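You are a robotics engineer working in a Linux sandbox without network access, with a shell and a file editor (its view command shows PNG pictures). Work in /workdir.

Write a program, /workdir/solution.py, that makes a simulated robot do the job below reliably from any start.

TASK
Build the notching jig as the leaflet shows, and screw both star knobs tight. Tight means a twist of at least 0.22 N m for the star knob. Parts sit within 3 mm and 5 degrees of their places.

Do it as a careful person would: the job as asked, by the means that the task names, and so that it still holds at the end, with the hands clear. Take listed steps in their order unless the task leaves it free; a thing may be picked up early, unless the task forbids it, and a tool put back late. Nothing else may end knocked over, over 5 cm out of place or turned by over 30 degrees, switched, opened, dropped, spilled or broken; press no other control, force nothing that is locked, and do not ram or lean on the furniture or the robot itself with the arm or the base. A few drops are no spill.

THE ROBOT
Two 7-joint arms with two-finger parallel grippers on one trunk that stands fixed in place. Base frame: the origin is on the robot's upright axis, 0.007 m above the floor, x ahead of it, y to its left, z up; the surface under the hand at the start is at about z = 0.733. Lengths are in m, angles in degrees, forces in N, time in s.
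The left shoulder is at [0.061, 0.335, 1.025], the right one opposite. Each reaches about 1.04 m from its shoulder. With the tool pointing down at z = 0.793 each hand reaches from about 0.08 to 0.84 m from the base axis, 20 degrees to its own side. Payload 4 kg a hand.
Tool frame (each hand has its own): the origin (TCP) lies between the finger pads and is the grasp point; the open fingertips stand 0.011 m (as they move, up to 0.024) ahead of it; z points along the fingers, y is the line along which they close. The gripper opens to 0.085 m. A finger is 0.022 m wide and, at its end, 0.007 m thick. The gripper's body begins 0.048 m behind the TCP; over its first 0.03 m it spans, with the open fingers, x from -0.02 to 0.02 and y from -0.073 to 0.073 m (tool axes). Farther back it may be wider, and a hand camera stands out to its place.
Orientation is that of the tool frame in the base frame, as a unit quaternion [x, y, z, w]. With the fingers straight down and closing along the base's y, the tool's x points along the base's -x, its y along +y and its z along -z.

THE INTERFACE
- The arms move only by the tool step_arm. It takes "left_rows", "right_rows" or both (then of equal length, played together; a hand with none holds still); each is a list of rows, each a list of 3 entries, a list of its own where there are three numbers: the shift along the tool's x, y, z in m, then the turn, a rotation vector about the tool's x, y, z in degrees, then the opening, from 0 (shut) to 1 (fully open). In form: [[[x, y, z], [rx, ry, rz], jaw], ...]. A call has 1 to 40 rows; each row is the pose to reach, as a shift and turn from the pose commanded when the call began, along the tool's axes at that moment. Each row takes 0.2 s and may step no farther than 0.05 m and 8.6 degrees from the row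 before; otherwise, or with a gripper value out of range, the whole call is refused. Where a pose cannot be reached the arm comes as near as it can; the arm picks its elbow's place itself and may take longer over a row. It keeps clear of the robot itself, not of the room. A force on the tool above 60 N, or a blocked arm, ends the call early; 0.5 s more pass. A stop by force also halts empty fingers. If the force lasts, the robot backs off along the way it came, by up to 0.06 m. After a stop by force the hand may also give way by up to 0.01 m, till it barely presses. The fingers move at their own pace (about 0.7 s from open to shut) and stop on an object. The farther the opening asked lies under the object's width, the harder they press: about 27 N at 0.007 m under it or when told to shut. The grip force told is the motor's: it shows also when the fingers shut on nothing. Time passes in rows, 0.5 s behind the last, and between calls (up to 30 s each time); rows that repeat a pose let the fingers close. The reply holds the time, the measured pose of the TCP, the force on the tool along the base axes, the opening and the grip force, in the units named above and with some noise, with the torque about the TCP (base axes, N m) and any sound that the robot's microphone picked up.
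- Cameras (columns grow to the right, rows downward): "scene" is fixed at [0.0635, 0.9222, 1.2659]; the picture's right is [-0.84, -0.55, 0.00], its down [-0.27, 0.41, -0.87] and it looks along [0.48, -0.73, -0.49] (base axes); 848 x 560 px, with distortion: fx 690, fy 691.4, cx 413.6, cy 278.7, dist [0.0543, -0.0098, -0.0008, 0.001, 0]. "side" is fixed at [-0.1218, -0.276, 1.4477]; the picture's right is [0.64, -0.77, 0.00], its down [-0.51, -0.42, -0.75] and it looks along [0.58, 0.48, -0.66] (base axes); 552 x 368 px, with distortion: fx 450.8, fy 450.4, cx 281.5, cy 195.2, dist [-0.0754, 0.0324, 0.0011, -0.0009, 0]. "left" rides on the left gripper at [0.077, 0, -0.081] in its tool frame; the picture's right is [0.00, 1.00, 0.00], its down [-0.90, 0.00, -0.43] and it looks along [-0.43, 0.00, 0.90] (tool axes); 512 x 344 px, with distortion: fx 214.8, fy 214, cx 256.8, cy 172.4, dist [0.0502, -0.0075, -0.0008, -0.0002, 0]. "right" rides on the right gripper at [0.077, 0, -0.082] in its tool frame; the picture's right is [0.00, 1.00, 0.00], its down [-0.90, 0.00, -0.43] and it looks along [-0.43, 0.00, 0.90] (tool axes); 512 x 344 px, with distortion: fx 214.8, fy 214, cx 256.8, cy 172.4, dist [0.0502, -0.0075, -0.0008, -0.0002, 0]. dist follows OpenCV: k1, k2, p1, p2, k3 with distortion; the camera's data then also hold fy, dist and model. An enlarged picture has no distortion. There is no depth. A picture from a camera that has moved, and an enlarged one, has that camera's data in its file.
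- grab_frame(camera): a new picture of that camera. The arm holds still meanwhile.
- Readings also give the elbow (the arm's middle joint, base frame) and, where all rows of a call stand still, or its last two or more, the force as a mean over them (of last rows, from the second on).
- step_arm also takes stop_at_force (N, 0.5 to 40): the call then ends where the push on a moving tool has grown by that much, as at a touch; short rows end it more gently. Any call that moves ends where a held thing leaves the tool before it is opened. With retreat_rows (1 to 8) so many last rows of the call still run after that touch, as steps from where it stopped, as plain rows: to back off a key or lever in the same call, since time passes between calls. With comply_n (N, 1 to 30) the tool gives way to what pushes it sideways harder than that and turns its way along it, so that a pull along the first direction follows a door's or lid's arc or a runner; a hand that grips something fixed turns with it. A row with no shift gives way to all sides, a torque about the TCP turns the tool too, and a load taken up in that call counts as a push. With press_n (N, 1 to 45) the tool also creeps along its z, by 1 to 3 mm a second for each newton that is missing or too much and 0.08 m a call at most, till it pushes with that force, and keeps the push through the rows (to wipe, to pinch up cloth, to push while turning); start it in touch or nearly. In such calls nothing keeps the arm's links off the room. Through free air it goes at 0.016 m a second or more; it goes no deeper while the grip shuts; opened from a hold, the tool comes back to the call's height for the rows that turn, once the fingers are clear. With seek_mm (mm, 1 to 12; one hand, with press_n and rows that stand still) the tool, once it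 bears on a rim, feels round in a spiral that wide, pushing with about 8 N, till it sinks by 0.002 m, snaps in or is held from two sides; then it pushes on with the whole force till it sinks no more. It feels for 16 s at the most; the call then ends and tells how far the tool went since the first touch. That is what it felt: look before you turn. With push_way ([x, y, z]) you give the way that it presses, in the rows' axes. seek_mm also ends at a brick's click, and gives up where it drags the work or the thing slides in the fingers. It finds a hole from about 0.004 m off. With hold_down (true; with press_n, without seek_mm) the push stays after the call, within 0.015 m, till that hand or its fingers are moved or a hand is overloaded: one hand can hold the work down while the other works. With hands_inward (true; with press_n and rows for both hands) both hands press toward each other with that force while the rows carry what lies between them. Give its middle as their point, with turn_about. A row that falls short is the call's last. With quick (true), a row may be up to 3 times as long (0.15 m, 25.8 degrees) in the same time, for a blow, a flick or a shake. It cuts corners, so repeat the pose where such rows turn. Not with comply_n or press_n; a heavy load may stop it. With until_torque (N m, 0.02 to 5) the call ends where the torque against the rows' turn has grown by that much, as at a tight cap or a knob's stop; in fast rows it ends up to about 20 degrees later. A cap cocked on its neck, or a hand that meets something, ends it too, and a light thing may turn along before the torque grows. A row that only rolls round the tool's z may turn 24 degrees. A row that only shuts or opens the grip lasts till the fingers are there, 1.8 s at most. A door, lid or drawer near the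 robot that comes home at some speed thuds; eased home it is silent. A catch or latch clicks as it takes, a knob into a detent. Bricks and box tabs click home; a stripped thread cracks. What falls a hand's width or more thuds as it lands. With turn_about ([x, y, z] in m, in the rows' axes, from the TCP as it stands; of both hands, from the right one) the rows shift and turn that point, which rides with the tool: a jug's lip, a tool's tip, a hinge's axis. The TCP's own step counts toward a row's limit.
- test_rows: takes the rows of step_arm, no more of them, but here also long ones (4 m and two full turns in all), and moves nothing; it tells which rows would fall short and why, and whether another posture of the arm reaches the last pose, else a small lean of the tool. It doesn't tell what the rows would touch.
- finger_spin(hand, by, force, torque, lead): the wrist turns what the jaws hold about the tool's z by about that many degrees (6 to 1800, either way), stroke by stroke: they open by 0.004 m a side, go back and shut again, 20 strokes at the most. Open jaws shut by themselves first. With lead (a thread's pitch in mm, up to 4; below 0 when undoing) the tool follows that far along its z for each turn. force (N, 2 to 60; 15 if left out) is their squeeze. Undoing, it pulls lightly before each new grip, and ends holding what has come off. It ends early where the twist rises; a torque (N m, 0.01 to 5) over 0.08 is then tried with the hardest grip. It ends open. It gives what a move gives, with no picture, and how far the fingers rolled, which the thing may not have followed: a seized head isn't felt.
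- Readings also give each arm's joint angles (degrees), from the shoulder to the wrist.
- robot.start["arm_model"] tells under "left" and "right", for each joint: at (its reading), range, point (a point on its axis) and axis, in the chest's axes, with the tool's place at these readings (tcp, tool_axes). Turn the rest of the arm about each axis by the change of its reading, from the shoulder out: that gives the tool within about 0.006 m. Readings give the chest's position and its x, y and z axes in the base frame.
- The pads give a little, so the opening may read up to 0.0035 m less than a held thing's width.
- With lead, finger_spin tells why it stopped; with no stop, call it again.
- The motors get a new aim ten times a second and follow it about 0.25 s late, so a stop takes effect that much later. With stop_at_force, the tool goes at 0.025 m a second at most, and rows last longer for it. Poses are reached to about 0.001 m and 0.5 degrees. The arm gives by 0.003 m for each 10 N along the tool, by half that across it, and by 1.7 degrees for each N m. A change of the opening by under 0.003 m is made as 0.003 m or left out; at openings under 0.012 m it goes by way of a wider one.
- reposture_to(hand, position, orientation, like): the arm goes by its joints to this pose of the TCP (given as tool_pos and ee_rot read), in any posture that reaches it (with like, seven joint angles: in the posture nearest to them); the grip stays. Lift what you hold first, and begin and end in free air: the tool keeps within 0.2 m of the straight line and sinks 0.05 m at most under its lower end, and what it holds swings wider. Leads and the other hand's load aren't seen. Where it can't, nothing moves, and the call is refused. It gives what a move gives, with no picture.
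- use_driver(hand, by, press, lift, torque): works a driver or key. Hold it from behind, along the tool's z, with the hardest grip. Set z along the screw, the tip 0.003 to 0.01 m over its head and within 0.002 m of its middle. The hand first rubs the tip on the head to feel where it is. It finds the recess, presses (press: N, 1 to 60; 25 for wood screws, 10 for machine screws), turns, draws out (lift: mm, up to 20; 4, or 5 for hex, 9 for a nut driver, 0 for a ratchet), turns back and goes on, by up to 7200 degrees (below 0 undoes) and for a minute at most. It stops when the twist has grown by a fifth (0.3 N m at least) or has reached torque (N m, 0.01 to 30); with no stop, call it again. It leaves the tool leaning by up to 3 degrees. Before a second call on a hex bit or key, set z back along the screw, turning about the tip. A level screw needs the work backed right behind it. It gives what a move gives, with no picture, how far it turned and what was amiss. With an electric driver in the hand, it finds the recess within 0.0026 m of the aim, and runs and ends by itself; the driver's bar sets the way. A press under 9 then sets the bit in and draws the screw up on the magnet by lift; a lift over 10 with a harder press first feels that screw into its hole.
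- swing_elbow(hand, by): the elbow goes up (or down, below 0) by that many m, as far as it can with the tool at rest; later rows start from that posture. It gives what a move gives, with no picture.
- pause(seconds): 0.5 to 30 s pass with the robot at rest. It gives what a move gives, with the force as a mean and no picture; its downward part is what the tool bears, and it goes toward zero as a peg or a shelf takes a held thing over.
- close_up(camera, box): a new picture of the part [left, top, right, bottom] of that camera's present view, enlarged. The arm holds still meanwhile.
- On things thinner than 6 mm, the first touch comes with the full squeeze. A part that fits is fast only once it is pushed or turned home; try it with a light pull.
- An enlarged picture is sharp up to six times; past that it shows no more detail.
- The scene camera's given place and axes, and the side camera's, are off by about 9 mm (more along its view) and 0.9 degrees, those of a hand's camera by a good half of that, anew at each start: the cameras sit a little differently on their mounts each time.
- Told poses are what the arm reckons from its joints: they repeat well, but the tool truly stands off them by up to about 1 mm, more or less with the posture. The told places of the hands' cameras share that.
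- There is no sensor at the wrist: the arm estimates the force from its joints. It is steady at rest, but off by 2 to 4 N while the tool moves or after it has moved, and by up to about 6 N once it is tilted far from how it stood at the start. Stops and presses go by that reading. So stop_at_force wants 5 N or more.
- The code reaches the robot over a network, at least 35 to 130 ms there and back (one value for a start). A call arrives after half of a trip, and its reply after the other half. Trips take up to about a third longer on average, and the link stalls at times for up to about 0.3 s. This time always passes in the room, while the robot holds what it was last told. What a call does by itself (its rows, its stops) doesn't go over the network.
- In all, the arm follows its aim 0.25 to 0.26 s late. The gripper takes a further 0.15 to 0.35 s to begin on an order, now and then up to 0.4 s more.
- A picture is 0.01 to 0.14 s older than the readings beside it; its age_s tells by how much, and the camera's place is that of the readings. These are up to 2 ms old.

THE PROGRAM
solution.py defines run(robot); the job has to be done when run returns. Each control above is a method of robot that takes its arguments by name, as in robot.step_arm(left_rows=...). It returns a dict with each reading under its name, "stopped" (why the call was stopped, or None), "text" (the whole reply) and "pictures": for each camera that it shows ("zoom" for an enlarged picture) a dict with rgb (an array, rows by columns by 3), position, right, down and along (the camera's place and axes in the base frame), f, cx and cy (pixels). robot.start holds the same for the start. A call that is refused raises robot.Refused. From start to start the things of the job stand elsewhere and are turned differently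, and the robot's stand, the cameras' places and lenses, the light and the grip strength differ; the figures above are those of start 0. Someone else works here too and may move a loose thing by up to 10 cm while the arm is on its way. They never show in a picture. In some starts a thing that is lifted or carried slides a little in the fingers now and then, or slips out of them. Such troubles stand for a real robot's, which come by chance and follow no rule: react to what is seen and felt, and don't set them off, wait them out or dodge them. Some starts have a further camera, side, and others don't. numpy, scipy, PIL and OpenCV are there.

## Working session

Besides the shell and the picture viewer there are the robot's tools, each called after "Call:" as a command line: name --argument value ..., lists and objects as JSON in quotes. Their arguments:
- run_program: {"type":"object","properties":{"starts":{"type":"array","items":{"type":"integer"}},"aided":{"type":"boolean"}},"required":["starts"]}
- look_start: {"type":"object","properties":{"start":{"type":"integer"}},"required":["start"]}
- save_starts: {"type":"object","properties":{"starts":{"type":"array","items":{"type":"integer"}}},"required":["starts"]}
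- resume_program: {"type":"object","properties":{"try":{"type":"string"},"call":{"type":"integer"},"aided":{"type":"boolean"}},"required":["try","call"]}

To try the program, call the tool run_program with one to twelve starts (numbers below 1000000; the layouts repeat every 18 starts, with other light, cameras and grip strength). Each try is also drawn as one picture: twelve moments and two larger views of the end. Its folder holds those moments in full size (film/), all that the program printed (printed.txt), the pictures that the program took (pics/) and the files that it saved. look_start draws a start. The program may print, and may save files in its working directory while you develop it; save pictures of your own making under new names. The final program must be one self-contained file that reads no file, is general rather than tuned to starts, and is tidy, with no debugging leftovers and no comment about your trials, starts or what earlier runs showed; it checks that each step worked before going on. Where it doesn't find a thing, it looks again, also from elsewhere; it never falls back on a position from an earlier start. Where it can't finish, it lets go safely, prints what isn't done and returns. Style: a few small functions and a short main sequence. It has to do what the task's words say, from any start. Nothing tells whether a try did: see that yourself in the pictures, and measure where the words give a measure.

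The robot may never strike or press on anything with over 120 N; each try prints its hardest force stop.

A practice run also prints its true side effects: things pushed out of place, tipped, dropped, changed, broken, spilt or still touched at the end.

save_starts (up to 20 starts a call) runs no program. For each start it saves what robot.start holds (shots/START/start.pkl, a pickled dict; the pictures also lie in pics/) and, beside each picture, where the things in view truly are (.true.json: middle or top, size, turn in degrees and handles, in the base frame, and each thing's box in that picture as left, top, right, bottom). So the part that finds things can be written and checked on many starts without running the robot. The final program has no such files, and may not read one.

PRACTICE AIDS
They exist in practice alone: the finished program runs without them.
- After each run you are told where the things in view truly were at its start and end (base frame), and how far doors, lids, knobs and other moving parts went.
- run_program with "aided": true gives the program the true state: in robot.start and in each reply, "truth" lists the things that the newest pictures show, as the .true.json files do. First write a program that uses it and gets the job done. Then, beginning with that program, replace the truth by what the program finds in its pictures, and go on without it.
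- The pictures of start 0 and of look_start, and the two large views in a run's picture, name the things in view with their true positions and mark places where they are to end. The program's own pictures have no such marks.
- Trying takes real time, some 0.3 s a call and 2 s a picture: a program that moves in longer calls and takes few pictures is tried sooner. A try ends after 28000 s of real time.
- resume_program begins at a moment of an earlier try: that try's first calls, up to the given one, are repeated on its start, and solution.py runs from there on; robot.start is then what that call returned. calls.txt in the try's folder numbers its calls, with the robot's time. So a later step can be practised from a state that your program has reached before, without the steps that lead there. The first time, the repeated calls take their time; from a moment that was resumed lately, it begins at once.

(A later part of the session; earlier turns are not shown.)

```bash
cd /workdir && cat dev/src/e_find.py; sed -n 1,330p dev/src/f_job.py
```

```text
# ---------------------------------------------------------------- finding by colour

def top_view(views, tone, height):
    """Two maps of the table at this height: how much each cell has the tone, and whether any
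    view sees the table through it."""
    points = np.dstack([GRID, np.full(GRID.shape[:2], height)])
    toned, weights, empty = 0, 1e-3, 0
    for view in views:
        red, green, blue = view.rgb[..., 0], view.rgb[..., 1], blueness(view.rgb)
        table = blue >= min(0.125, blue.max())
        looks = np.dstack([blue, (red - green) / (red + green + 6), red / (np.median(green[table]) + 1)])
        clear = np.ones(red.shape)
        for corners in view.stance.shape.corners:
            cv2.fillConvexPoly(clear, cv2.convexHull(view.project(apply(view.stance.T, corners)).astype(np.int32)), 0)
        px = view.project(points)
        weight = sample(cv2.erode(clear, np.ones((13, 13)), borderValue=0), px) * unit(view.camera[:3, 3] - points)[..., 2] ** 4
        toned, weights = toned + weight * sample(cv2.inRange(looks, *tone) / 255, px), weights + weight
        empty = np.maximum(empty, sample(1.0 * table, px) * (weight > 0.1))
    return toned / weights, empty


def likely_places(filled, empty, corners):
    """The places, best first, where the corners' outline is filled and its margin is empty."""
    radius = norm(corners[:, :2], axis=1).max()
    half = int(radius / CELL) + 6
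    yaws, scores = np.arange(0, 180, 3 if radius > 100 else 10), []
    for yaw in yaws:
        inside = np.zeros((2 * half + 1,) * 2)
        outline = apply(at(yaw=yaw), corners)[:, 1::-1] / CELL + half
        cv2.fillConvexPoly(inside, cv2.convexHull((16 * outline).astype(np.int32)), 1, shift=4)
        margin = cv2.dilate(inside, cv2.getStructuringElement(cv2.MORPH_ELLIPSE, (11, 11))) - inside
        scores.append(cv2.filter2D(filled, -1, inside / inside.sum()) ** 2 * cv2.filter2D(empty, -1, margin / margin.sum()))
    best, turned = np.max(scores, axis=0), yaws[np.argmax(scores, axis=0)]
    peaks = (best >= cv2.dilate(best, np.ones((9, 9)))) & (best > 0.05)
    found = sorted(zip(best[peaks], GRID[peaks], turned[peaks]), key=FIRST, reverse=True)
    return [at(x, y, yaw=yaw) for _, (x, y), yaw in found[:100]]


# ---------------------------------------------------------------- the job

Plan = namedtuple("Plan", "cost hand tool tipped width here there")


class Part(Body):
    """A part of the kit. It is widest at the height `waist`, looks the same after a turn by
    `period`, and comes to lie by one of the turns in `falls` if it tips over."""

    def __init__(self, name, shape, tone, waist, period=360, falls=()):
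        super().__init__(None, shape, name)
        self.tone, self.waist, self.period, self.falls = tone, waist, period, falls
        self.outline = np.vstack(shape.corners)
        self.long = np.ptp(self.outline[:, 0]) > 100
        self.base = self.seat = self.entry = self.grips = self.source = None

    def goes(self, base, seat, entry, *grips):
        """It belongs at `seat` on its base, and first meets that base `entry` higher up. A grip is
        the jaws' yaw, the width there, the height of the contact and the fingertips' reach past it."""
        self.base, self.seat, self.entry, self.grips = base, seat, entry, grips
        return self

    @property
    def mounted(self):
        return self.base is not None and self.carrier is self.base

    @property
    def corners(self):
        return apply(self.T, self.outline)

    @property
    def home(self):
        return self.base.T @ self.seat

    @property
    def fallen(self):
        return self.T[2, 2] < 0.7

    @property
    def leeway(self):
        """It may shift and turn on the level top that it lies on."""
        up = self.T[2, :3] ** 2
        return np.r_[10.1 - 10 * up, 0.05 + 10 * up]

    def turns(self):
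        return [at(yaw=yaw) for yaw in range(0, 360, self.period)]

    def rests(self):
        """Its poses on a level top, each centred over the origin."""
        for turn in ((0, 0, 0), *self.falls):
            corners = apply(pose(turn=turn), self.outline)
            yield pose(-corners.min(axis=0) - np.ptp(corners, axis=0) * (0.5, 0.5, 0), turn)

    def holds(self, leans):
        """The ways to hold it: the tool's pose on the part, the width between the jaws, a cost."""
        for (rank, (yaw, width, height, depth)), flip, lean in itertools.product(enumerate(self.grips), (0, 180), leans):
            aside = np.clip(-lean / 4, -5, 5) if depth < 5 else 0
            depth -= (11 - abs(aside)) * abs(np.sin(np.radians(lean))) * (depth > 5)
            tool = at(0, 0, height, yaw + flip) @ DOWN @ pose(turn=(0, lean, 0)) @ at(-aside, 0, depth - fingertips(width))
            if self.shape.distance(apply(tool, hand_points(width + 12))).min() > 2:
                yield tool, width, rank + abs(lean) / 15 + 3 * (abs(lean) > 30)

    def slanted_holds(self):
        """Holds on the axis that it fell about, clear of the ground as it lies and as it will stand."""
        up = self.T[2, :3]
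        width = round(np.ptp(apply(at(yaw=-bearing(up)), self.outline)[:, 1]))
        for lean, flip in itertools.product((30, 37, 45, 53), (0, 180)):
            tool = at(0, 0, self.waist, bearing(up)) @ pose(turn=(0, lean, 0)) @ at(yaw=flip) @ DOWN @ at(z=8 - fingertips(width))
            for way in (UP, up):
                depth = (self.outline @ way).min() + 0.7 - (apply(tool, hand_points(width)) @ way).min()
                tool = at(*way * max(depth, 0)) @ tool
            yield tool, width, abs(lean - 37) / 30


class Job:
    def __init__(self, robot):
        self.robot = robot
        self.hands = [Hand(robot, "left"), Hand(robot, "right")]
        self.table, self.calibrated, self.surveys = 740.0, False, 0
        deck = self.deck = Part("deck", deck_shape(), PALE, 14)
        self.holder = Part("washer holder", holder_shape(), YELLOW, 7)
        self.leaflet = Part("leaflet", leaflet_shape(), ANY, 3)
        self.index = Part("index block", index_shape(), DARK, 9, 180, [(90, 0, 0)])
        self.index.goes(deck, at(52, 48, 14, 90), 6, (0, 6, 14, 6))
        self.fence = Part("fence", fence_shape(), YELLOW, 23).goes(deck, at(0, 58, 20), 53.2, (0, 20, 46, 17))
        self.washers = [Part("washer", washer_shape(), GREY, 2, 20)
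                        .goes(deck, at(x, 58, 62), 11.2, (0, 24, 1.5, 4), (0, 24, 1.5, 0.6)) for x in (-125, 125)]
        self.knobs = [Part("star knob", knob_shape(), DARK, 19, 72, [(0, -58, 0), (0, -90, 0)])
                      .goes(deck, at(x, 58, 65), 8.2, (90, 37, 19, 13)) for x in (-125, 125)]
        self.stop = Part("stop block", stop_shape(), RED, 39, 180, [(90, 0, 0), (0, 90, 0)])
        self.stop.goes(self.fence, at(-68, 0, 4, 90), 38, (90, 41, 38, 14), (0, 30, 46, 6))
        self.bridge = Part("bridge", bridge_shape(), YELLOW, 12, 180).goes(deck, at(0, -70, 20), 14, (0, 18, 23, 16))
        self.steps = [self.index, self.fence, *self.washers, *self.knobs, self.stop, self.bridge]

    @property
    def scene(self):
        return [body for body in (self.deck, self.holder, self.leaflet, *self.steps) if body.local is not None]

    # ---- moving about

    def crowding(self, points, *ignored):
        """A cost for how near these points come to the table and the things on it."""
        gaps = [body.gap(points) for body in self.scene if body not in ignored]
        return sum(max(10 - gap, 0) ** 2 / 20 + 100 * (gap < 0) for gap in gaps) + 100 * (points[:, 2].min() < self.table)

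    def take_turn(self, hand):
        """The other hand makes room for this one."""
        for other in self.hands:
            if other is not hand and norm(offset(other.T, other.rest)[:3]) > 20:
                self.park(other)

    def park(self, hand):
        if hand.T[2, 3] < self.table + 200:
            self.fly(hand, hand.rest)
        hand.straighten()

    def lifted(self, T):
        """This pose of a part, raised to the height at which things are carried."""
        return at(z=max(self.table + CARRY_HEIGHT - T[2, 3], 20)) @ T

    def fly(self, hand, goal):
        """Through the air to the goal, by the route with the most room."""
        points = hand_points(hand.opening)[::3]
        if hand.load:
            points = np.r_[points, apply(hand.load.local, hand.load.shape.edges[::10, :3])]
        routes = [hand.route(goal, detour) for detour in (0, 1, 100, 200)]
        costs = [k / 10 + max(self.crowding(apply(T, points), hand.load) + 50 * np.isinf(hand.strain(T)) for T in route[::2])
                 for k, route in enumerate(routes)]
        hand.follow(routes[np.argmin(costs)])

    def best_turn(self, hand, part, place, tool, width, arriving=False):
        """Of the part's like turns at this place, the one that suits the hand best, and its cost.
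        Arriving, the fingertips go no lower than the seat."""
        best, points = (np.inf, None), apply(tool, hand_points(width + 12))
        points[:, 2] += max(1 - points[:, 2].min(), 0) * arriving
        for turn in part.turns():
            cost = max(hand.strain(T @ turn @ tool) for T in (place, self.lifted(place)))
            if cost < best[0]:
                best = min(best, (cost + self.crowding(apply(place @ turn, points), part), turn), key=FIRST)
        return best

    def plan(self, part, goal, leans=LEANS):
        """The best way to take the part to the goal. A far part may be tipped a little by the grip."""
        plans = []
        holds = part.slanted_holds() if part.fallen else part.holds(leans)
        for hand, (tool, width, cost) in itertools.product(self.hands, holds):
            arrival, there = self.best_turn(hand, part, goal, tool, width, arriving=True)
            for tip in (0, -7, 7, -14, 14) if part.period > 90 and not part.fallen else (0,):
                tipped = tool @ at(z=15) @ pose(turn=(tip, 0, 0)) @ at(z=-15)
                departure, here = self.best_turn(hand, part, part.T, tipped, width)
                plans.append(Plan(cost + departure + arrival + abs(tip) / 2, hand, tool, tipped, width, here, there))
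        return min(plans, key=FIRST)

    # ---- measuring

    def measure(self, views, part, reach, leeway=None):
        before = part.T
        if fit(views, [part], {part: leeway or part.leeway}, reach, self.scene) < 0.4:
            part.T = before
            raise Trouble(f"the {part.name} is not where it was expected")

    def measure_base(self, hand, part, reach):
        views = hand.look(None, apply(part.home, circle(0, 0, 0, 45, 8)))
        for base in dict.fromkeys((self.deck, part.base)):
            self.measure(views, base, reach)

    def measure_load(self, hand):
        """Checks that the part is still held, and measures it anew if it has slid in the fingers."""
        part = hand.load
        if not hand.gripping:
            raise Trouble(f"the {part.name} slipped out of the fingers")
        near = part.shape.edges[:, :3][abs(apply(part.local, part.shape.edges[:, :3])[:, 0] - 60) < (45 if part.long else 99)]
        views = hand.look(part.corners, apply(part.T, near)) if part.long else hand.look(part.corners)
        grip, across = part.local, abs(part.local[1, :3])
        options = [(agreement(views, [part], self.scene) + 0.2, part.T)]
        for drop in (0, 3, 6):
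            part.local = at(z=drop) @ grip
            options.append((fit(views, [part], {part: np.r_[3 - 2.5 * across, 0.5 + 5 * across]}, 4, self.scene), part.T))
        part.T = max(options, key=FIRST)[1]

    # ---- handling

    def hover(self, hand, part, tool, width):
        self.take_turn(hand)
        hand.opening = max(width + 12, 24)
        self.fly(hand, self.lifted(part.T) @ tool)

    def straddle(self, hand, part, tool, leeway=None):
        """From above the part: measures it and lowers the open fingers round it."""
        self.measure(hand.look(part.corners), part, 4, leeway)
        above = at(z=part.corners[:, 2].max() + 36 - (part.T @ tool)[2, 3])
        hand.move(above @ part.T @ tool)
        self.measure(hand.look(part.corners), part, 2, leeway)
        hand.settle(above @ part.T @ tool, 0.4)
        if hand.lower(hand.T[2, 3] - (part.T @ tool)[2, 3], 3) > 3:
            raise Trouble(f"the fingers met something over the {part.name}")

    def grasp(self, part, plan):
        if plan.cost > 100:
            raise Trouble(f"there is no way to handle the {part.name}")
        hand, part.T = plan.hand, part.T @ plan.here
        self.hover(hand, part, plan.tipped, plan.width)
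        self.straddle(hand, part, plan.tipped)
        hand.jaws(0)
        if abs(hand.width - plan.width + 1) > 3.5:
            raise Trouble(f"the fingers missed the {part.name}")
        return hand

    def pick(self, part, plan):
        hand = self.grasp(part, plan)
        views = hand.look(part.corners)
        part.source, part.T = part.T, part.T @ plan.tipped @ inv(plan.tool)
        part.T = part.T @ at(yaw=offset(part.T, hand.T @ inv(plan.tool))[5])
        leeway = np.minimum(part.leeway, (0.01 if part.long else 2, 2, 2, 5, 5, 0.01 if part is self.index else 5))
        fit(views, [part], {part: leeway}, 2, self.scene)
        hand.load = part
        part.attach(hand)
        hand.rise(self.table + CARRY_HEIGHT - part.T[2, 3])
        return hand

    def present(self, hand, part):
        """Brings the held part just over the place where it enters its seat."""
        aside = at(y=-0.7 * part.seat[1, 3] * part.long)
        self.fly(hand, self.lifted(part.base.T @ aside @ part.seat) @ inv(part.local))
        self.measure_load(hand)
        self.measure_base(hand, part, 6)
        hand.move(part.home @ at(z=part.entry + 5) @ inv(part.local))
        self.measure_load(hand)
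        if not part.long:
            self.measure_base(hand, part, 2)
        hand.settle(part.home @ at(z=part.entry + 5) @ inv(part.local))

    def insert(self, hand, part):
        """Lowers the part into its seat, feeling for the way if it lands on a rim."""
        tips = apply(inv(part.local), hand_points(hand.width))[:, 2].min()
        floor = part.home[2, 3] + max(1.7 - tips, 0)
        hand.lower(part.T[2, 3] - floor + 0.7)
        for seek in (2, 2, 4):
            if part.T[2, 3] > floor + 1.5:
                hand.press(press_n=7, seek_mm=seek)
        if part.T[2, 3] <= floor + 1.5:
            return True
        hand.rise(part.home[2, 3] + part.entry + 15 - part.T[2, 3])
        return False

    def start_thread(self, hand, knob):
        """Sets the knob on its stud and gives it a first turn."""
        hand.lower(9)
        hand.twist(knob.T, STROKE, press_n=5)
        self.measure_load(hand)
        self.measure_base(hand, knob, 3)
        miss = offset(knob.home, knob.T)
        if norm(miss[:2]) < 1.5 and miss[2] < knob.entry:
            return True
        hand.twist(knob.T, -STROKE - 20)
        hand.rise(15)
        return False

    def let_go(self, hand):
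        if hand.load:
            hand.load.attach(None)
        hand.load = None
        hand.jaws(min(max(hand.width + 10, 16), 85))
        hand.rise(40)

    def set_down(self, hand, place):
        self.fly(hand, self.lifted(place) @ inv(hand.load.local))
        hand.lower(hand.load.T[2, 3] - place[2, 3] + 1, 3)
        self.let_go(hand)
        self.rise_clear(hand)

    def rise_clear(self, hand):
        hand.rise(max(self.table + CARRY_HEIGHT + 24 - hand.T[2, 3], 1))

    def check_seat(self, hand, part):
        """Looks whether the part that was let go sits where it belongs."""
        rise = offset(part.home, part.T)[2] if part in self.knobs else 0
        turn = offset(part.home, part.T)[5] if part in self.knobs else 0
        views = hand.look(None, part.corners)
        self.measure(views, self.deck, 4)
        part.T = part.home @ at(z=rise, yaw=turn)
        self.measure(views, part, 2)
        if norm(offset(part.home, part.T)[:2]) > 2:
            raise Trouble(f"the {part.name} does not sit in its place")

    def relay(self, part):
        """Puts a small part down on the deck, where both hands reach it."""
        places = [self.deck.T @ at(x, -15, 20, yaw) for x in (-50, 15) for yaw in (0, 90)]
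        plan, place = min(((self.plan(part, T), T) for T in places), key=lambda option: option[0].cost)
        self.set_down(self.pick(part, plan), place @ plan.there)

    def mount(self, part):
        leans, join = ([0], self.start_thread) if part in self.knobs else (LEANS, self.insert)
        if not part.long and self.plan(part, part.home, leans).cost > 100:
            self.relay(part)
        plan = self.plan(part, part.home, leans)
        hand = self.pick(part, plan)
        part.seat = part.seat @ plan.there @ at(yaw=STROKE / 2 * (part in self.knobs))
        for _ in range(2):
            self.present(hand, part)
            if join(hand, part):
                break
        else:
            raise Trouble(f"the {part.name} does not go home")
        self.let_go(hand)
        self.check_seat(hand, part)
        part.attach(part.base)
        self.rise_clear(hand)

    # ---- tightening

    def prop(self, helper, arm):
        """The best pose for pressing the deck down, clear of these points of the other arm."""
        options, points = [], hand_points(0)[::5]
        spots = apply(self.deck.T, [(x, y, 20) for x in (-132, -60, 0, 60, 132) for y in (-45, -10)])
        leans = [np.zeros(3), *circle(0, 0, 0, 15, 8), *circle(0, 0, 0, 30, 8), *circle(0, 0, 0, 42, 12)]
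        for spot, lean, yaw in itertools.product(spots, leans, range(0, 360, 60)):
            T = upright(spot, yaw, lean) @ at(z=-fingertips(0))
            if helper.strain(T) < np.inf:
                gap = min(cdist(apply(T, points), arm).min(), cdist(helper.links(T), arm).min() - 50)
                cost = max(helper.strain(T), helper.strain(at(z=100) @ T)) + norm(lean) / 30
                options.append((cost + max(220 - gap, 0) ** 2 / 1000 + 100 * (gap < 120), T))
        options = sorted(options, key=FIRST)[:40]
        return min(((cost + self.crowding(apply(T, points), self.deck), T) for cost, T in options), key=FIRST, default=(np.inf, None))

    def plan_tightening(self, knob, place):
        """Its cost, the hand that turns the knob with its hold, and the helping hand with its pose."""
        plans, (tool, width, _) = [], next(knob.holds([0]))
        for hand, helper in (self.hands, self.hands[::-1]):
            cost, turn = self.best_turn(hand, knob, place, tool, width)
```

```bash
cd /workdir && sed -n 330,520p dev/src/f_job.py; cat dev/tail_aided.py dev/tail_log.py dev/findtest.py dev/sv.py dev/ed.py dev/lg.sh
```

```text
            cost, turn = self.best_turn(hand, knob, place, tool, width)
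            extra, prop = self.prop(helper, hand.links(place @ tool)) if cost < 100 else (0, None)
            plans.append((cost + extra, hand, at(1.3) @ tool, width, turn, helper, prop))
        return min(plans, key=FIRST)

    def draw_near(self, deck):
        """Slides the deck a little, by its fence, if a stud is out of easy reach."""
        start, options = deck.T, []
        for shift in (np.zeros(3), *circle(0, 0, 0, 42, 12)):
            deck.T = at(*shift) @ start
            cost = max(self.plan_tightening(knob, knob.home)[0] for knob in self.knobs)
            if cost < 6 and not options:
                return
            points = apply(deck.T, deck.shape.edges[::10, :3])
            options.append((cost + self.crowding(points, deck, *[part for part in self.steps if part.mounted]), shift))
        deck.T, shift = start, at(*min(options, key=FIRST)[1])
        hand = self.grasp(self.fence, self.plan(self.fence, shift @ self.fence.T))
        hand.move(shift @ hand.T, 3)
        deck.T = shift @ start
        self.let_go(hand)
        self.rise_clear(hand)
        self.measure(hand.look(None), deck, 6)

    def tighten(self, knob):
        """One hand presses the deck down while the other screws the knob home."""
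        cost, hand, tool, width, turn, helper, prop = self.plan_tightening(knob, knob.T)
        if cost > 100:
            raise Trouble("the deck cannot be held for tightening")
        knob.T = knob.T @ turn @ at(yaw=STROKE / 2)
        self.hover(hand, knob, tool, width)
        helper.opening = 0
        self.fly(helper, at(z=100) @ prop)
        helper.move(at(z=15) @ prop)
        helper.lower(20)
        helper.press(press_n=20, hold_down=True)
        self.straddle(hand, knob, tool, (3, 3, 3, 0.05, 0.05, 10))
        self.screw(hand, knob, tool)
        self.let_go(hand)
        self.rise_clear(helper)
        self.rise_clear(hand)

    def screw(self, hand, knob, tool):
        """Stroke by stroke, till the knob is down on its washer and has taken the twist."""
        wound = 0
        for stroke in range(30):
            hand.jaws(0)
            start = hand.T
            stopped = hand.twist(knob.T, STROKE, until_torque=TIGHT + 0.16)
            seated = stopped and offset(knob.home, knob.T)[2] < 2.5
            twist = hand.mean_twist(knob.T, 4) if seated else 0
            hand.jaws(hand.width + 10)
            if seated and twist - hand.mean_twist(knob.T, -4) > TIGHT:
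                return
            turned = wrap(offset(start, hand.T)[5] - 90) + 90
            back = knob.period * round((wound + turned) / knob.period)
            wound += turned - back
            knob.T = knob.T @ at(z=-turned * LEAD / 360, yaw=back - turned)
            hand.move(knob.T @ tool)
            if stroke % 2 or stopped:
                self.measure_knob(hand, knob)
                hand.move(knob.T @ tool)
        raise Trouble("a star knob does not get tight")

    def measure_knob(self, hand, knob):
        """Finds the knob between the open fingers, however far it has followed them."""
        views, guess, options = hand.look(knob.corners), knob.T, []
        for yaw in (0, 24, -24):
            knob.T = guess @ at(yaw=yaw)
            options.append((fit(views, [knob], {knob: (3, 3, 1, 0.05, 0.05, 15)}, 3, self.scene) - abs(yaw) / 500, knob.T))
        knob.T = max(options, key=FIRST)[1]

    # ---- finding things

    def look_down(self, hand, x, y, *regions):
        """Takes the camera over this spot, or as near as the arm reaches, and looks."""
        self.take_turn(hand)
        out = np.array([x, y + 70 * hand.sign]) - hand.shoulder[:2]
        place = hand.shoulder[:2] + unit(out) * np.clip(norm(out), 300, 640)
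        hand.opening = 85
        hand.move(upright((*place, 1040), 180 + 70 * hand.sign, (0, -8, 0)), 45)
        return hand.look(*regions)

    def survey(self):
        """Views of the whole table along a zigzag, which runs the other way each time."""
        self.surveys += 1
        return [view for hand, ys in zip(self.hands, ((520, 400, 280, 160), (-260, -150, -40, 70)))
                for k, y in enumerate(ys) for view in self.look_down(hand, (660, 380)[(k + self.surveys) % 2], y, None)]

    def calibrate(self, hand):
        """Finds how the camera sits on the hand, from views of the deck from several sides."""
        self.take_turn(hand)
        deck, views, options = self.deck, [], []
        guess, out = deck.T, (deck.T[:3, 3] - hand.shoulder) * (1, 1, 0)
        outward = np.cross(unit(out), UP) * max(norm(out) - 540, 0) / 7.5
        for tip, roll in ((-24, -70), (-24, 70), (24, 70), (24, -70)):
            self.fly(hand, upright(guess[:3, 3], bearing(out) + 180 + roll, outward + tip * unit(out)) @ at(-15, 0, -195))
            views += hand.look(deck.corners)
        free = {deck: (10, 10, 10, 0.15, 0.15, 5), hand.mount: (5, 5, 5, 0.6, 0.6, 0.6)}
        stances = {view.stance: (0.3, 0.3, 0.3, 0.05, 0.05, 0.05) for view in views}
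        for yaw in (0, 180):
            deck.T, hand.mount.T = guess @ at(yaw=yaw), hand.told_mount
            fit(views, [deck], free, 12)
            options.append((fit(views, [deck], free, 3), deck.T, hand.mount.T))
        _, deck.T, hand.mount.T = max(options, key=FIRST)
        if fit(views, [deck], {**free, **stances}, 2) < 0.5:
            hand.mount.T = hand.told_mount
            raise Trouble("the deck cannot be made out")
        self.table = deck.T[2, 3]

    def guesses(self, part, views, ground=None):
        """Poses that suit the part's colour and outline, on the table or on top of another thing."""
        level = self.table + (ground.shape.corners[0][:, 2].max() if ground else 0)
        for rest in part.rests():
            waist = apply(at(z=level) @ rest, [(0, 0, part.waist)])
            toned, empty = top_view(views, part.tone, waist[0, 2])
            maps = (toned, 1 - toned) if ground else ((1 - empty + toned * (1 - empty / 2)) / 2, empty)
            places = [place for place in likely_places(*maps, apply(rest, part.outline))
                      if not any(body.gap(apply(place, waist)) < 0 for body in self.scene if body is not part)
                      and (not ground or ground.gap(apply(place, [(0, 0, level)])) < 1 + 150 * part.long)]
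            for place, yaw in itertools.product(places[:4], (0, part.period / 2 if rest[2, 2] > 0.9 else 180)):
                yield place @ at(z=level, yaw=yaw) @ rest

    def rank(self, part, views, guesses):
        """The guesses fitted to the views nearest to them, best first, each with its agreement."""
        options, twins = [], [body for body in self.scene if body.name == part.name and body is not part]
        for part.T in guesses:
            near = sorted(views, key=lambda view: norm(view.camera[:3, 3] - part.T[:3, 3]))[:4]
            share = fit(near, [part], {part: part.leeway}, 12 if part.long else 5, self.scene)
            if all(norm((twin.T - part.T)[:3, 3]) > 20 for twin in twins):
                options.append((share, part.T))
        return sorted(options, key=FIRST, reverse=True)

    def find(self, part, views):
        """Finds the part in the views, with a closer look if it is in doubt or has fallen over."""
        part.attach(None)
        known = [] if part.T is None else [part.T]
        if part in self.washers and self.holder.T is not None:
            known += [self.holder.T @ at(x, 0, 24) for x in (-52, 2)]
        options = self.rank(part, views, known)
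        if not options or options[0][0] < SURE:
            options = self.rank(part, views, [*known, *self.guesses(part, views)])
        share, part.T = options[0] if options else (0, None)
        if part.base and (share < SURE or part.fallen):
            tops = [T for ground in (self.deck, self.holder) if ground in self.scene for T in self.guesses(part, views, ground)]
            share, part.T = self.inspect(part, sorted(options + self.rank(part, views, tops), key=FIRST, reverse=True))
        if share < 0.4:
            part.T = None

    def inspect(self, part, options):
        """Looks closely at the most likely places, from two sides, and picks the pose that fits best."""
        best = (0, None)
        for _ in range(3):
            if not options or best[0] > SURE:
                break
            part.T = options[0][1]
            x, y, _ = place = part.T[:3, 3]
            hand = min(self.hands, key=lambda hand: norm(hand.shoulder - place))
            views = [self.look_down(hand, x + shift, y + shift, part.corners)[0] for shift in (-60, 60)]
            best = max([best, *self.rank(part, views, [T for _, T in options if norm(T[:3, 3] - place) < 60])], key=FIRST)
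            options = [option for option in options if norm(option[1][:3, 3] - place) >= 60]
        return best

    def take_stock(self):
        """Looks over the table and finds everything that is not built in yet."""
        views, deck = self.survey(), self.deck.T
        if self.calibrated:
            self.find(self.deck, views)
        else:
            self.deck.T = next(self.guesses(self.deck, views), None)
        if self.deck.T is None:
            self.deck.T = deck
            raise Trouble("the deck was not found")
        if not self.calibrated:
            for hand in self.hands[::-1]:
                self.calibrate(hand)
            self.calibrated = True
        for part in (self.leaflet, self.holder, *self.steps[::-1]):
            if not part.mounted:
                self.find(part, views)


def from_truth(job, things):
    fix = {'dark index block': at(yaw=90), 'star knob': at(-1.5), 'leaflet': at(0, -96.5)}
    slots = {'jig deck': [job.deck], 'low bridge': [job.bridge], 'dark index block': [job.index], 'notched fence': [job.fence], 'stop block': [job.stop],
             'washer': job.washers, 'star knob': job.knobs, 'washer holder': [job.holder], 'leaflet': [job.leaflet]}
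    for name, parts in slots.items():
        seen = {tuple(t['centre']): t for t in things if t['name'] == name}.values()
        Ts = [at(t['centre'][0] * 1000, t['centre'][1] * 1000, t['foot_top_z'][0] * 1000, t['yaw']) @ fix.get(name, np.eye(4)) for t in seen]
        if any(t['tilt'] > 20 for t in seen) and name != 'leaflet': raise SystemError(f'{name} tipped')
        Ts = [T for T in Ts if not any(p.mounted and norm((p.T - T)[:3, 3]) < 15 for p in parts)]
        for p, T in zip([p for p in parts if not p.mounted], Ts):
            p.T = T
def run(robot):
    robot = Spy(robot); job = Job(robot); things = list(robot.start['truth'])
    _look = Hand.look
    def look(self, *r):
        v = _look(self, *r); things.extend(robot.last['truth']); return v
    Hand.look = look
    def persist(step, part):
        for k in range(4):
            try: return step(part)
            except Trouble as e:
                for hand in job.hands:
                    if hand.load and hand.gripping:
                        job.rise_clear(hand); job.set_down(hand, job.deck.T @ at(-50, -15, 20) if part in job.washers else part.source)
                    else: job.let_go(hand); job.rise_clear(hand)
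                things.clear(); job.survey(); from_truth(job, things)
        raise SystemError('gave up')
    try:
        for hand in job.hands: job.park(hand)
        job.survey(); from_truth(job, things)
        for hand in job.hands[::-1]: job.calibrate(hand)
        for part in job.steps:
            if part is job.knobs[0]: persist(job.draw_near, job.deck)
            persist(job.mount, part)
            if part in job.knobs: persist(job.tighten, part)
        for hand in job.hands: job.park(hand)
    except (Trouble, SystemError) as e:
        print('END', e, robot.n)

# ======== development tail: logging
import time as _time, pickle as _pickle
np.set_printoptions(precision=2, suppress=True, linewidth=200)
_LOG = open('log.txt', 'w')
def log(*a): print(*a, file=_LOG, flush=True)
class Spy:
    def __init__(s, robot):
        s._r = robot; s.start = robot.start; s.Refused = robot.Refused; s.n = 0; s.truth = {}; s.last = robot.start
        s.rec = open('rec.pkl', 'wb'); _pickle.dump(('start', {}, robot.start), s.rec)
    def __getattr__(s, name):
        def call(**kw):
            r = getattr(s._r, name)(**kw); s.n += 1; s.last = r
            _pickle.dump((name, kw, r), s.rec); s.rec.flush()
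            for k in r:
                if 'sound' in k or 'heard' in k or 'microph' in k: log('  SOUND', k, r[k]); print('SOUND', r[k], s.n)
            side = kw.get('hand') or ('left' if 'left_rows' in kw else 'right' if 'right_rows' in kw else None)
            if side and 'time' in r:
                rows = kw.get(side + '_rows')
                extra = {k: v for k, v in kw.items() if not k.endswith('rows') and k not in ('hand', 'position', 'orientation', 'like', 'push_way')}
                other = {k: v for k, v in r.items() if not k.startswith(('left', 'right', 'chest', 'stopped')) and k not in ('text', 'time', 'truth', 'pictures', 'stopped')}
                log(f"   #{s.n} t={r['time']} {name[:4]} {side[0]}", (f"{len(rows)}r {np.array(rows[-1][0]) * 1000} {np.round(rows[-1][1], 1)}" if rows else ''), extra or '',
                    '->', np.array(r[side + '_tool_pos']) * 1000, 'F', r[side + '_force'], 'Tz', r[side + '_torque'][2], 'w', round(r[side + '_gripper_width'] * 1000, 1), r[side + '_grip_force'],
                    'q', np.round(r[side + '_joint angles']).astype(int).tolist(), (r['stopped'] or '')[:90], other or '')
            return r
        return call
_fit = fit
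def fit(views, parts, free, reach, scene=()):
    b = {k: k.T for k in free}; t = _time.time()
    q = _fit(views, parts, free, reach, scene)
    log('  fit', [p.name for p in parts], len(views), f'r{reach} q={q:.2f} {_time.time() - t:.1f}s', *[offset(b[k], k.T) for k in list(free)[:2]], '@', parts[0].T[:3, 3], round(bearing(parts[0].T[:, 0]), 2))
    return q
def _traced(name):
    f = getattr(Job, name)
    def g(self, *a, **k):
        log(name.upper(), [getattr(x, 'name', None) or x.side for x in a if isinstance(x, (Body, Hand))], 'call', getattr(self.robot, 'n', ''))
        try: r = f(self, *a, **k)
        except Trouble as e:
            if not hasattr(e, 'told'): e.told = 1; log('TROUBLE', e, self.robot.n); print('T', str(e)[:100], self.robot.n)
            raise
        if name == 'plan': log('  plan', round(r[0], 2), r[1].side, offset(DOWN, r[2]), offset(r[2], r[3])[3].round())
        if name == 'plan_tightening': log('  plan', round(r[0], 2), r[1].side, r[6] is not None and (apply(inv(self.deck.T), r[6][:3, 3]), yaw_and_lean(r[6])))
        return r
    setattr(Job, name, g)
for _n in ('plan', 'pick', 'present', 'insert', 'check_seat', 'calibrate', 'screw', 'survey', 'relay', 'recover', 'mount', 'tighten', 'plan_tightening', 'start_thread', 'set_down', 'draw_near'):
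    if hasattr(Job, _n): _traced(_n)
_mh = Job.measure_load
def _measure_load(self, hand):
    part = hand.load; g = part.local; _mh(self, hand); d = offset(g, part.local)
    if abs(d).max() > 1e-3: log('  SLID', part.name, d); print('SLID', part.name, d, self.robot.n)
Job.measure_load = _measure_load
_mt = Hand.mean_twist
def _mean_twist(self, about, step):
    v = _mt(self, about, step)
    if step > 0: self.felt = v
    else: log('  TWIST', round(self.felt - v, 2)); print('TW', round(self.felt - v, 2), end='; ')
    return v
Hand.mean_twist = _mean_twist
_agreement = agreement
def agreement(views, parts, scene=()):
    import sys
    q = _agreement(views, parts, scene)
    if sys._getframe(1).f_code.co_name != 'fit': log('  agreement', [p.name for p in parts], round(q, 2))
    return q
import sys,time; sys.path.insert(0,'/workdir/dev')
from sv import *
np.set_printoptions(precision=1,suppress=True)
rank=S.Job.rank; last={}
def r(self,part,views,g):
    o=rank(self,part,views,g); last[part]=last.get(part,[])+o; return o
S.Job.rank=r
S.Job.inspect=lambda self,part,o:(print('INSPECT',part.name,end=' '),o[0] if o else (0,None))[1]
for n in sys.argv[1:] or DATA:
    job,true,views,_=calibrated(n); views=views[:-8]; job.deck.T=true.deck.T; job.calibrated=True; job.survey=lambda:views; t=time.time(); job.take_stock(); out=[]
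    for p in (job.deck,job.leaflet,job.holder,*job.steps):
        if p.T is None: out.append(p.name+' MISSING'); continue
        tr=[q.T for q in true.scene if q.name==p.name] or [p.T]
        def err(T):
            o=min((S.offset(Q,T) for Q in tr),key=lambda o:np.linalg.norm(o[:3])); return np.linalg.norm(o[:3]),abs(S.wrap(o[5],p.period))*(p.period>20)+np.linalg.norm(o[3:5])
        good=[q for q,T in last[p] if err(T)[0]<6 and err(T)[1]<12]; bad=[q for q,T in last[p] if not(err(T)[0]<6 and err(T)[1]<12)]; e=err(p.T)
        out.append(f"{p.name[:3]} {100*max(good,default=0):.0f}/{100*max(bad,default=0):.0f}"+(f" [{e[0]:.0f}mm {e[1]:.0f}°]" if e[0]>2.5 or e[1]>4 else ''))
    print(n,f'{time.time()-t:.0f}s','|'.join(out))
"""survey views of the recorded runs, with true poses"""
import sys; sys.path.insert(0,'/workdir/dev')
from replay import *
S=load(); exec(open('/workdir/dev/truth.py').read(),S.__dict__)
DATA=pickle.load(open('/workdir/dev/sv.pkl','rb'))
def setup(n,count=6):
    start,z=DATA[n]; R=types.SimpleNamespace(start=start,Refused=Exception); job=S.Job(R); true=S.Job(R); views=[]; things=list(start['truth'])
    for side,r in z[:count]:
        h=job.hands[side=='right']; p=r['pictures']['zoom']
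        views.append(S.View(p,S.Body(S.camera_pose(p)@np.linalg.inv(h.told_mount),S.gripper_shape(85)),h.mount)); things+=r['truth']
    S.from_truth(true,things)
    return job,true,views,things
def calibrated(n):
    job,true,views,things=setup(n,14); d=true.deck
    for h,v in ((job.hands[1],views[6:10]),(job.hands[0],views[10:14])):
        S.fit(v,[d],{d:(10,10,10,.15,.15,5),h.mount:(5,5,5,.6,.6,.6)},12)
    job.table=d.T[2,3]
    return job,true,views,things
def sub(f,a,b):
    import glob
    f=glob.glob('/workdir/dev/src/'+f+'_*.py')[0] if len(f)==1 else f
    s=open(f).read(); assert s.count(a)==1,(f,a,s.count(a)); open(f,'w').write(s.replace(a,b))
#!/bin/bash
# condensed log: lg.sh RUN[_START] [width]
a=${1%%_*}; b='*'; [[ $1 == *_* ]] && b=${1##*_}
f=$(ls -d /workdir/runs/$(printf %03d $a)_start$b | head -1)/log.txt
grep -v '^   #.* step [lr] [0-9]*r \[[^]]*\] \[[^]]*\]  -> .*\]  *$' $f | sed -E "s/ q \[[^]]*\]//; s/stopped in row ([0-9]+) \((left|right) hand\): /STOP\1 /; s/the force on the tool changed.*/force/; s/ +/ /g; s/\[ /[/g; s/ \]/]/g; s/ 0\.[0-9]s / /; s/'//g" | cut -c1-${2:-170}
```

View /workdir/start0/pics/000_scene.png

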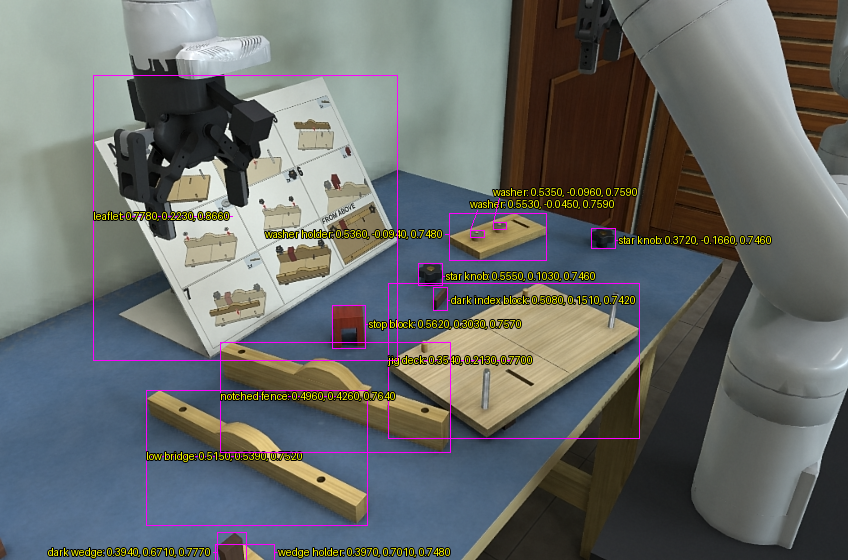

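```bash
cd /workdir && cat dev/truth.py dev/plans.py dev/replay.py dev/show.py dev/state.py; nproc; ls runs | tail -20
```

```text
def from_truth(job, things):
    fix = {'dark index block': at(yaw=90), 'star knob': at(-1.5)}
    slots = {'jig deck': [job.deck], 'low bridge': [job.bridge], 'dark index block': [job.index], 'notched fence': [job.fence], 'stop block': [job.stop],
             'washer': job.washers, 'star knob': job.knobs, 'washer holder': [job.holder], 'leaflet': [job.leaflet]}
    for name, parts in slots.items():
        seen = {tuple(t['centre']): t for t in things if t['name'] == name}.values()
        Ts = [at(t['centre'][0] * 1000, t['centre'][1] * 1000, t['foot_top_z'][0] * 1000, t['yaw']) @ fix.get(name, np.eye(4)) for t in seen]
        if any(t['tilt'] > 20 for t in seen) and name != 'leaflet': raise SystemError(f'{name} tipped')
        Ts = [T for T in Ts if not any(p.mounted and norm((p.T - T)[:3, 3]) < 15 for p in parts)]
        for p, T in zip([p for p in parts if not p.mounted], Ts):
            p.T = T
import sys; sys.path.insert(0,'/workdir/dev')
from replay import *; import json, time
from multiprocessing import Pool
S=load(); exec(open('/workdir/dev/tail_aided.py').read(),S.__dict__)
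def things(n): return [t for f in glob.glob(f'/workdir/shots/{n}/pics/*.true.json') for t in json.load(open(f))['things']]
def one(n):
    R=types.SimpleNamespace(start=pickle.load(open(f'/workdir/shots/{n}/start.pkl','rb'))); job=S.Job(R); S.from_truth(job,things(n)); job.table=job.deck.T[2,3]; out=[]; t=time.time()
    for p in job.steps:
        if p is job.knobs[0]:
            def grasp(part,plan): out.append(f'SHIFT {plan.hand.side[0]}{plan.cost:.0f}'); raise Done()
            job.grasp=grasp
            try: job.draw_near(job.deck)
            except Done as e:
                L=e.__traceback__.tb_next.tb_frame.f_locals; job.deck.T=L['shift']@job.deck.T; out.append(str(L['shift'][:2,3].round())+str(round(min(o[0] for o in L['options']))))
        leans=[0] if p in job.knobs else S.LEANS
        r=job.plan(p,p.home,leans); s=p.name[:3]+':'
        if r[0]>100:
            places=[job.deck.T@S.at(x,-15,20,yaw) for x in (-50,15) for yaw in (0,90)]
            q,T=min(((job.plan(p,T,S.LEANS),T) for T in places),key=lambda p:p[0][0]); s+=f'RELAY {q[1].side[0]}{q[0]:.0f}>'; p.T=T; r=job.plan(p,p.home,leans)
        s+=f'{r[1].side[0]}{r[0]:.0f}/{np.degrees(np.arccos(-r[2][2,2])):.0f}'; p.T=p.home; p.attach(p.base)
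        tip=S.offset(r.tool,r.tipped)[3]
        if abs(tip)>1: s+=f'TIP{tip:.0f}'
        if p in job.knobs:
            r=job.plan_tightening(p,p.T); s+=f'[{r[1].side[0]}{r[0]:.0f}'
            if r[6] is not None:
                arm=r[1].links(p.T@r[2]); s+=f' g{S.cdist(S.apply(r[6],S.hand_points(0)),arm).min():.0f},{S.cdist(r[5].links(r[6]),arm).min():.0f}]'
        out.append(s)
    return f'{n} '+' '.join(out)+f' {time.time()-t:.0f}s'
if __name__=='__main__':
    with Pool(os.cpu_count()) as P: print('\n'.join(P.map(one,[int(a) for a in sys.argv[1:]] or range(18))))
"""Replays a recorded run offline with that run's own solution.py, and captures the state at each fit."""
import pickle, glob, os, sys, types, copy, numpy as np
def records(n):
    a,_,b=str(n).partition('_'); run=sorted(glob.glob('/workdir/runs/%03d_start%s'%(int(a),b or '*')))[0]; out=[]
    with open(run+'/rec.pkl','rb') as f:
        while True:
            try: out.append(pickle.load(f))
            except EOFError: break
    return run,out
def load(path=None):
    S=types.ModuleType('S')
    src=open(path).read() if path else ''.join(open(f).read() for f in sorted(glob.glob('/workdir/dev/src/*.py')))
    cwd=os.getcwd(); os.makedirs('/tmp/rp',exist_ok=True); os.chdir('/tmp/rp'); exec(compile(src,path or 'src','exec'),S.__dict__); os.chdir(cwd)
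    return S
class Done(BaseException): pass
class Fake:
    class Refused(Exception): pass
    def __init__(s,recs): s.recs=recs; s.start=recs[0][2]; s.i=0
    def __getattr__(s,name):
        def call(**kw):
            s.i+=1
            if s.i>=len(s.recs): raise Done()
            assert s.recs[s.i][0]==name,(s.i,name,s.recs[s.i][0])
            return s.recs[s.i][2]
        return call
def fits(n):
    run,recs=records(n); S=load(run+'/solution.py'); R=Fake(recs); out=[]; f=S.fit
    def g(views,parts,free,reach,scene=(),**k):
        bodies={*parts,*scene,*free,*[v.stance for v in views],*[v.mount for v in views]}
        e=dict(call=R.i,views=list(views),parts=parts,free=free,reach=reach,scene=scene,before={b:b.T for b in bodies})
        e['q']=f(views,parts,free,reach,scene,**k); e['after']={b:b.T for b in bodies}; out.append(e); return e['q']
    S.fit=g; cwd=os.getcwd(); os.chdir('/tmp/rp')
    try: S.run(R)
    except Done: pass
    os.chdir(cwd)
    return S,recs,out
def restore(e,k='before'):
    for b,T in e[k].items(): b.T=T
"""show.py RUN call[:part[:k]] ...: overlays after the (k-th) fit at these calls"""
import sys; sys.path.insert(0,'/workdir/dev')
from replay import *; import vis
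S,recs,F=fits(sys.argv[1]); ims=[]; lab=[]
if len(sys.argv)==2:
    print([(e['call'],e['parts'][0].name[:5],round(float(e['q']),2)) for e in F]); sys.exit()
for a in sys.argv[2:]:
    a=a.split(':'); es=[e for e in F if e['call']>=int(a[0]) and (len(a)<2 or e['parts'][0].name.startswith(a[1]))]
    e=es[int(a[2]) if len(a)>2 else 0]; restore(e,'after')
    for v in e['views']:
        ims.append(vis.overlay(S,v,e['parts'],e['scene'],fingers=False)); lab.append(f"{e['call']} {e['parts'][0].name} {e['q']:.2f}")
vis.sheet(ims,labels=lab)
"""state.py RUN CALL: writes dev/tail_state.py with restore(robot) -> job as it was after that call."""
import sys; sys.path.insert(0,'/workdir/dev')
from replay import *
n,call=sys.argv[1],int(sys.argv[2])
run,recs=records(n); S=load(run+'/solution.py'); R=Fake(recs[:call+1]); jobs=[]
init=S.Job.__init__
def i(self,r): init(self,r); jobs.append(self)
S.Job.__init__=i; os.chdir('/tmp/rp')
try: S.run(R)
except Done: pass
job=jobs[0]; L=lambda T: None if T is None else np.round(T,7).tolist()
every=[job.deck,job.holder,job.leaflet,*job.steps,*job.hands,None]
st=dict(table=float(job.table),hands=[dict(mount=L(h.mount.T),told=L(h.told_mount),opening=float(h.opening),load=every.index(h.load),lens={k:v for k,v in h.lens.items() if k!='rgb'}) for h in job.hands],
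   model=recs[0][2]['arm_model'], parts=[(L(b.local),every.index(b.carrier),L(b.seat),L(b.source)) for b in every[:-3]])
open('/workdir/dev/tail_state.py','w').write(f'''
from numpy import array
STATE={st!r}
def restore(robot):
    robot.start.setdefault('arm_model', STATE['model'])
    robot.start['pictures'] = {{s: dict(h['lens'], rgb=np.zeros((344, 512, 3), np.uint8)) for s, h in zip(('left', 'right'), STATE['hands'])}}
    job = Job(Spy(robot)); job.table = STATE['table']; A = lambda T: None if T is None else np.array(T)
    every = [job.deck, job.holder, job.leaflet, *job.steps, *job.hands, None]
    for h, s in zip(job.hands, STATE['hands']): h.mount.T, h.told_mount, h.opening, h.load = A(s['mount']), A(s['told']), s['opening'], every[s['load']]
    for b, s in zip(every, STATE['parts']): b.local, b.carrier, b.seat, b.source = A(s[0]), every[s[1]], A(s[2]), A(s[3])
    return job
''')
2
018_start0
019_start0
020_start0
021_start1
021_start2
021_start3
021_start4
021_start5
021_start6
022_start10
022_start11
022_start12
022_start13
022_start14
022_start15
022_start16
022_start17
022_start7
022_start8
022_start9
```

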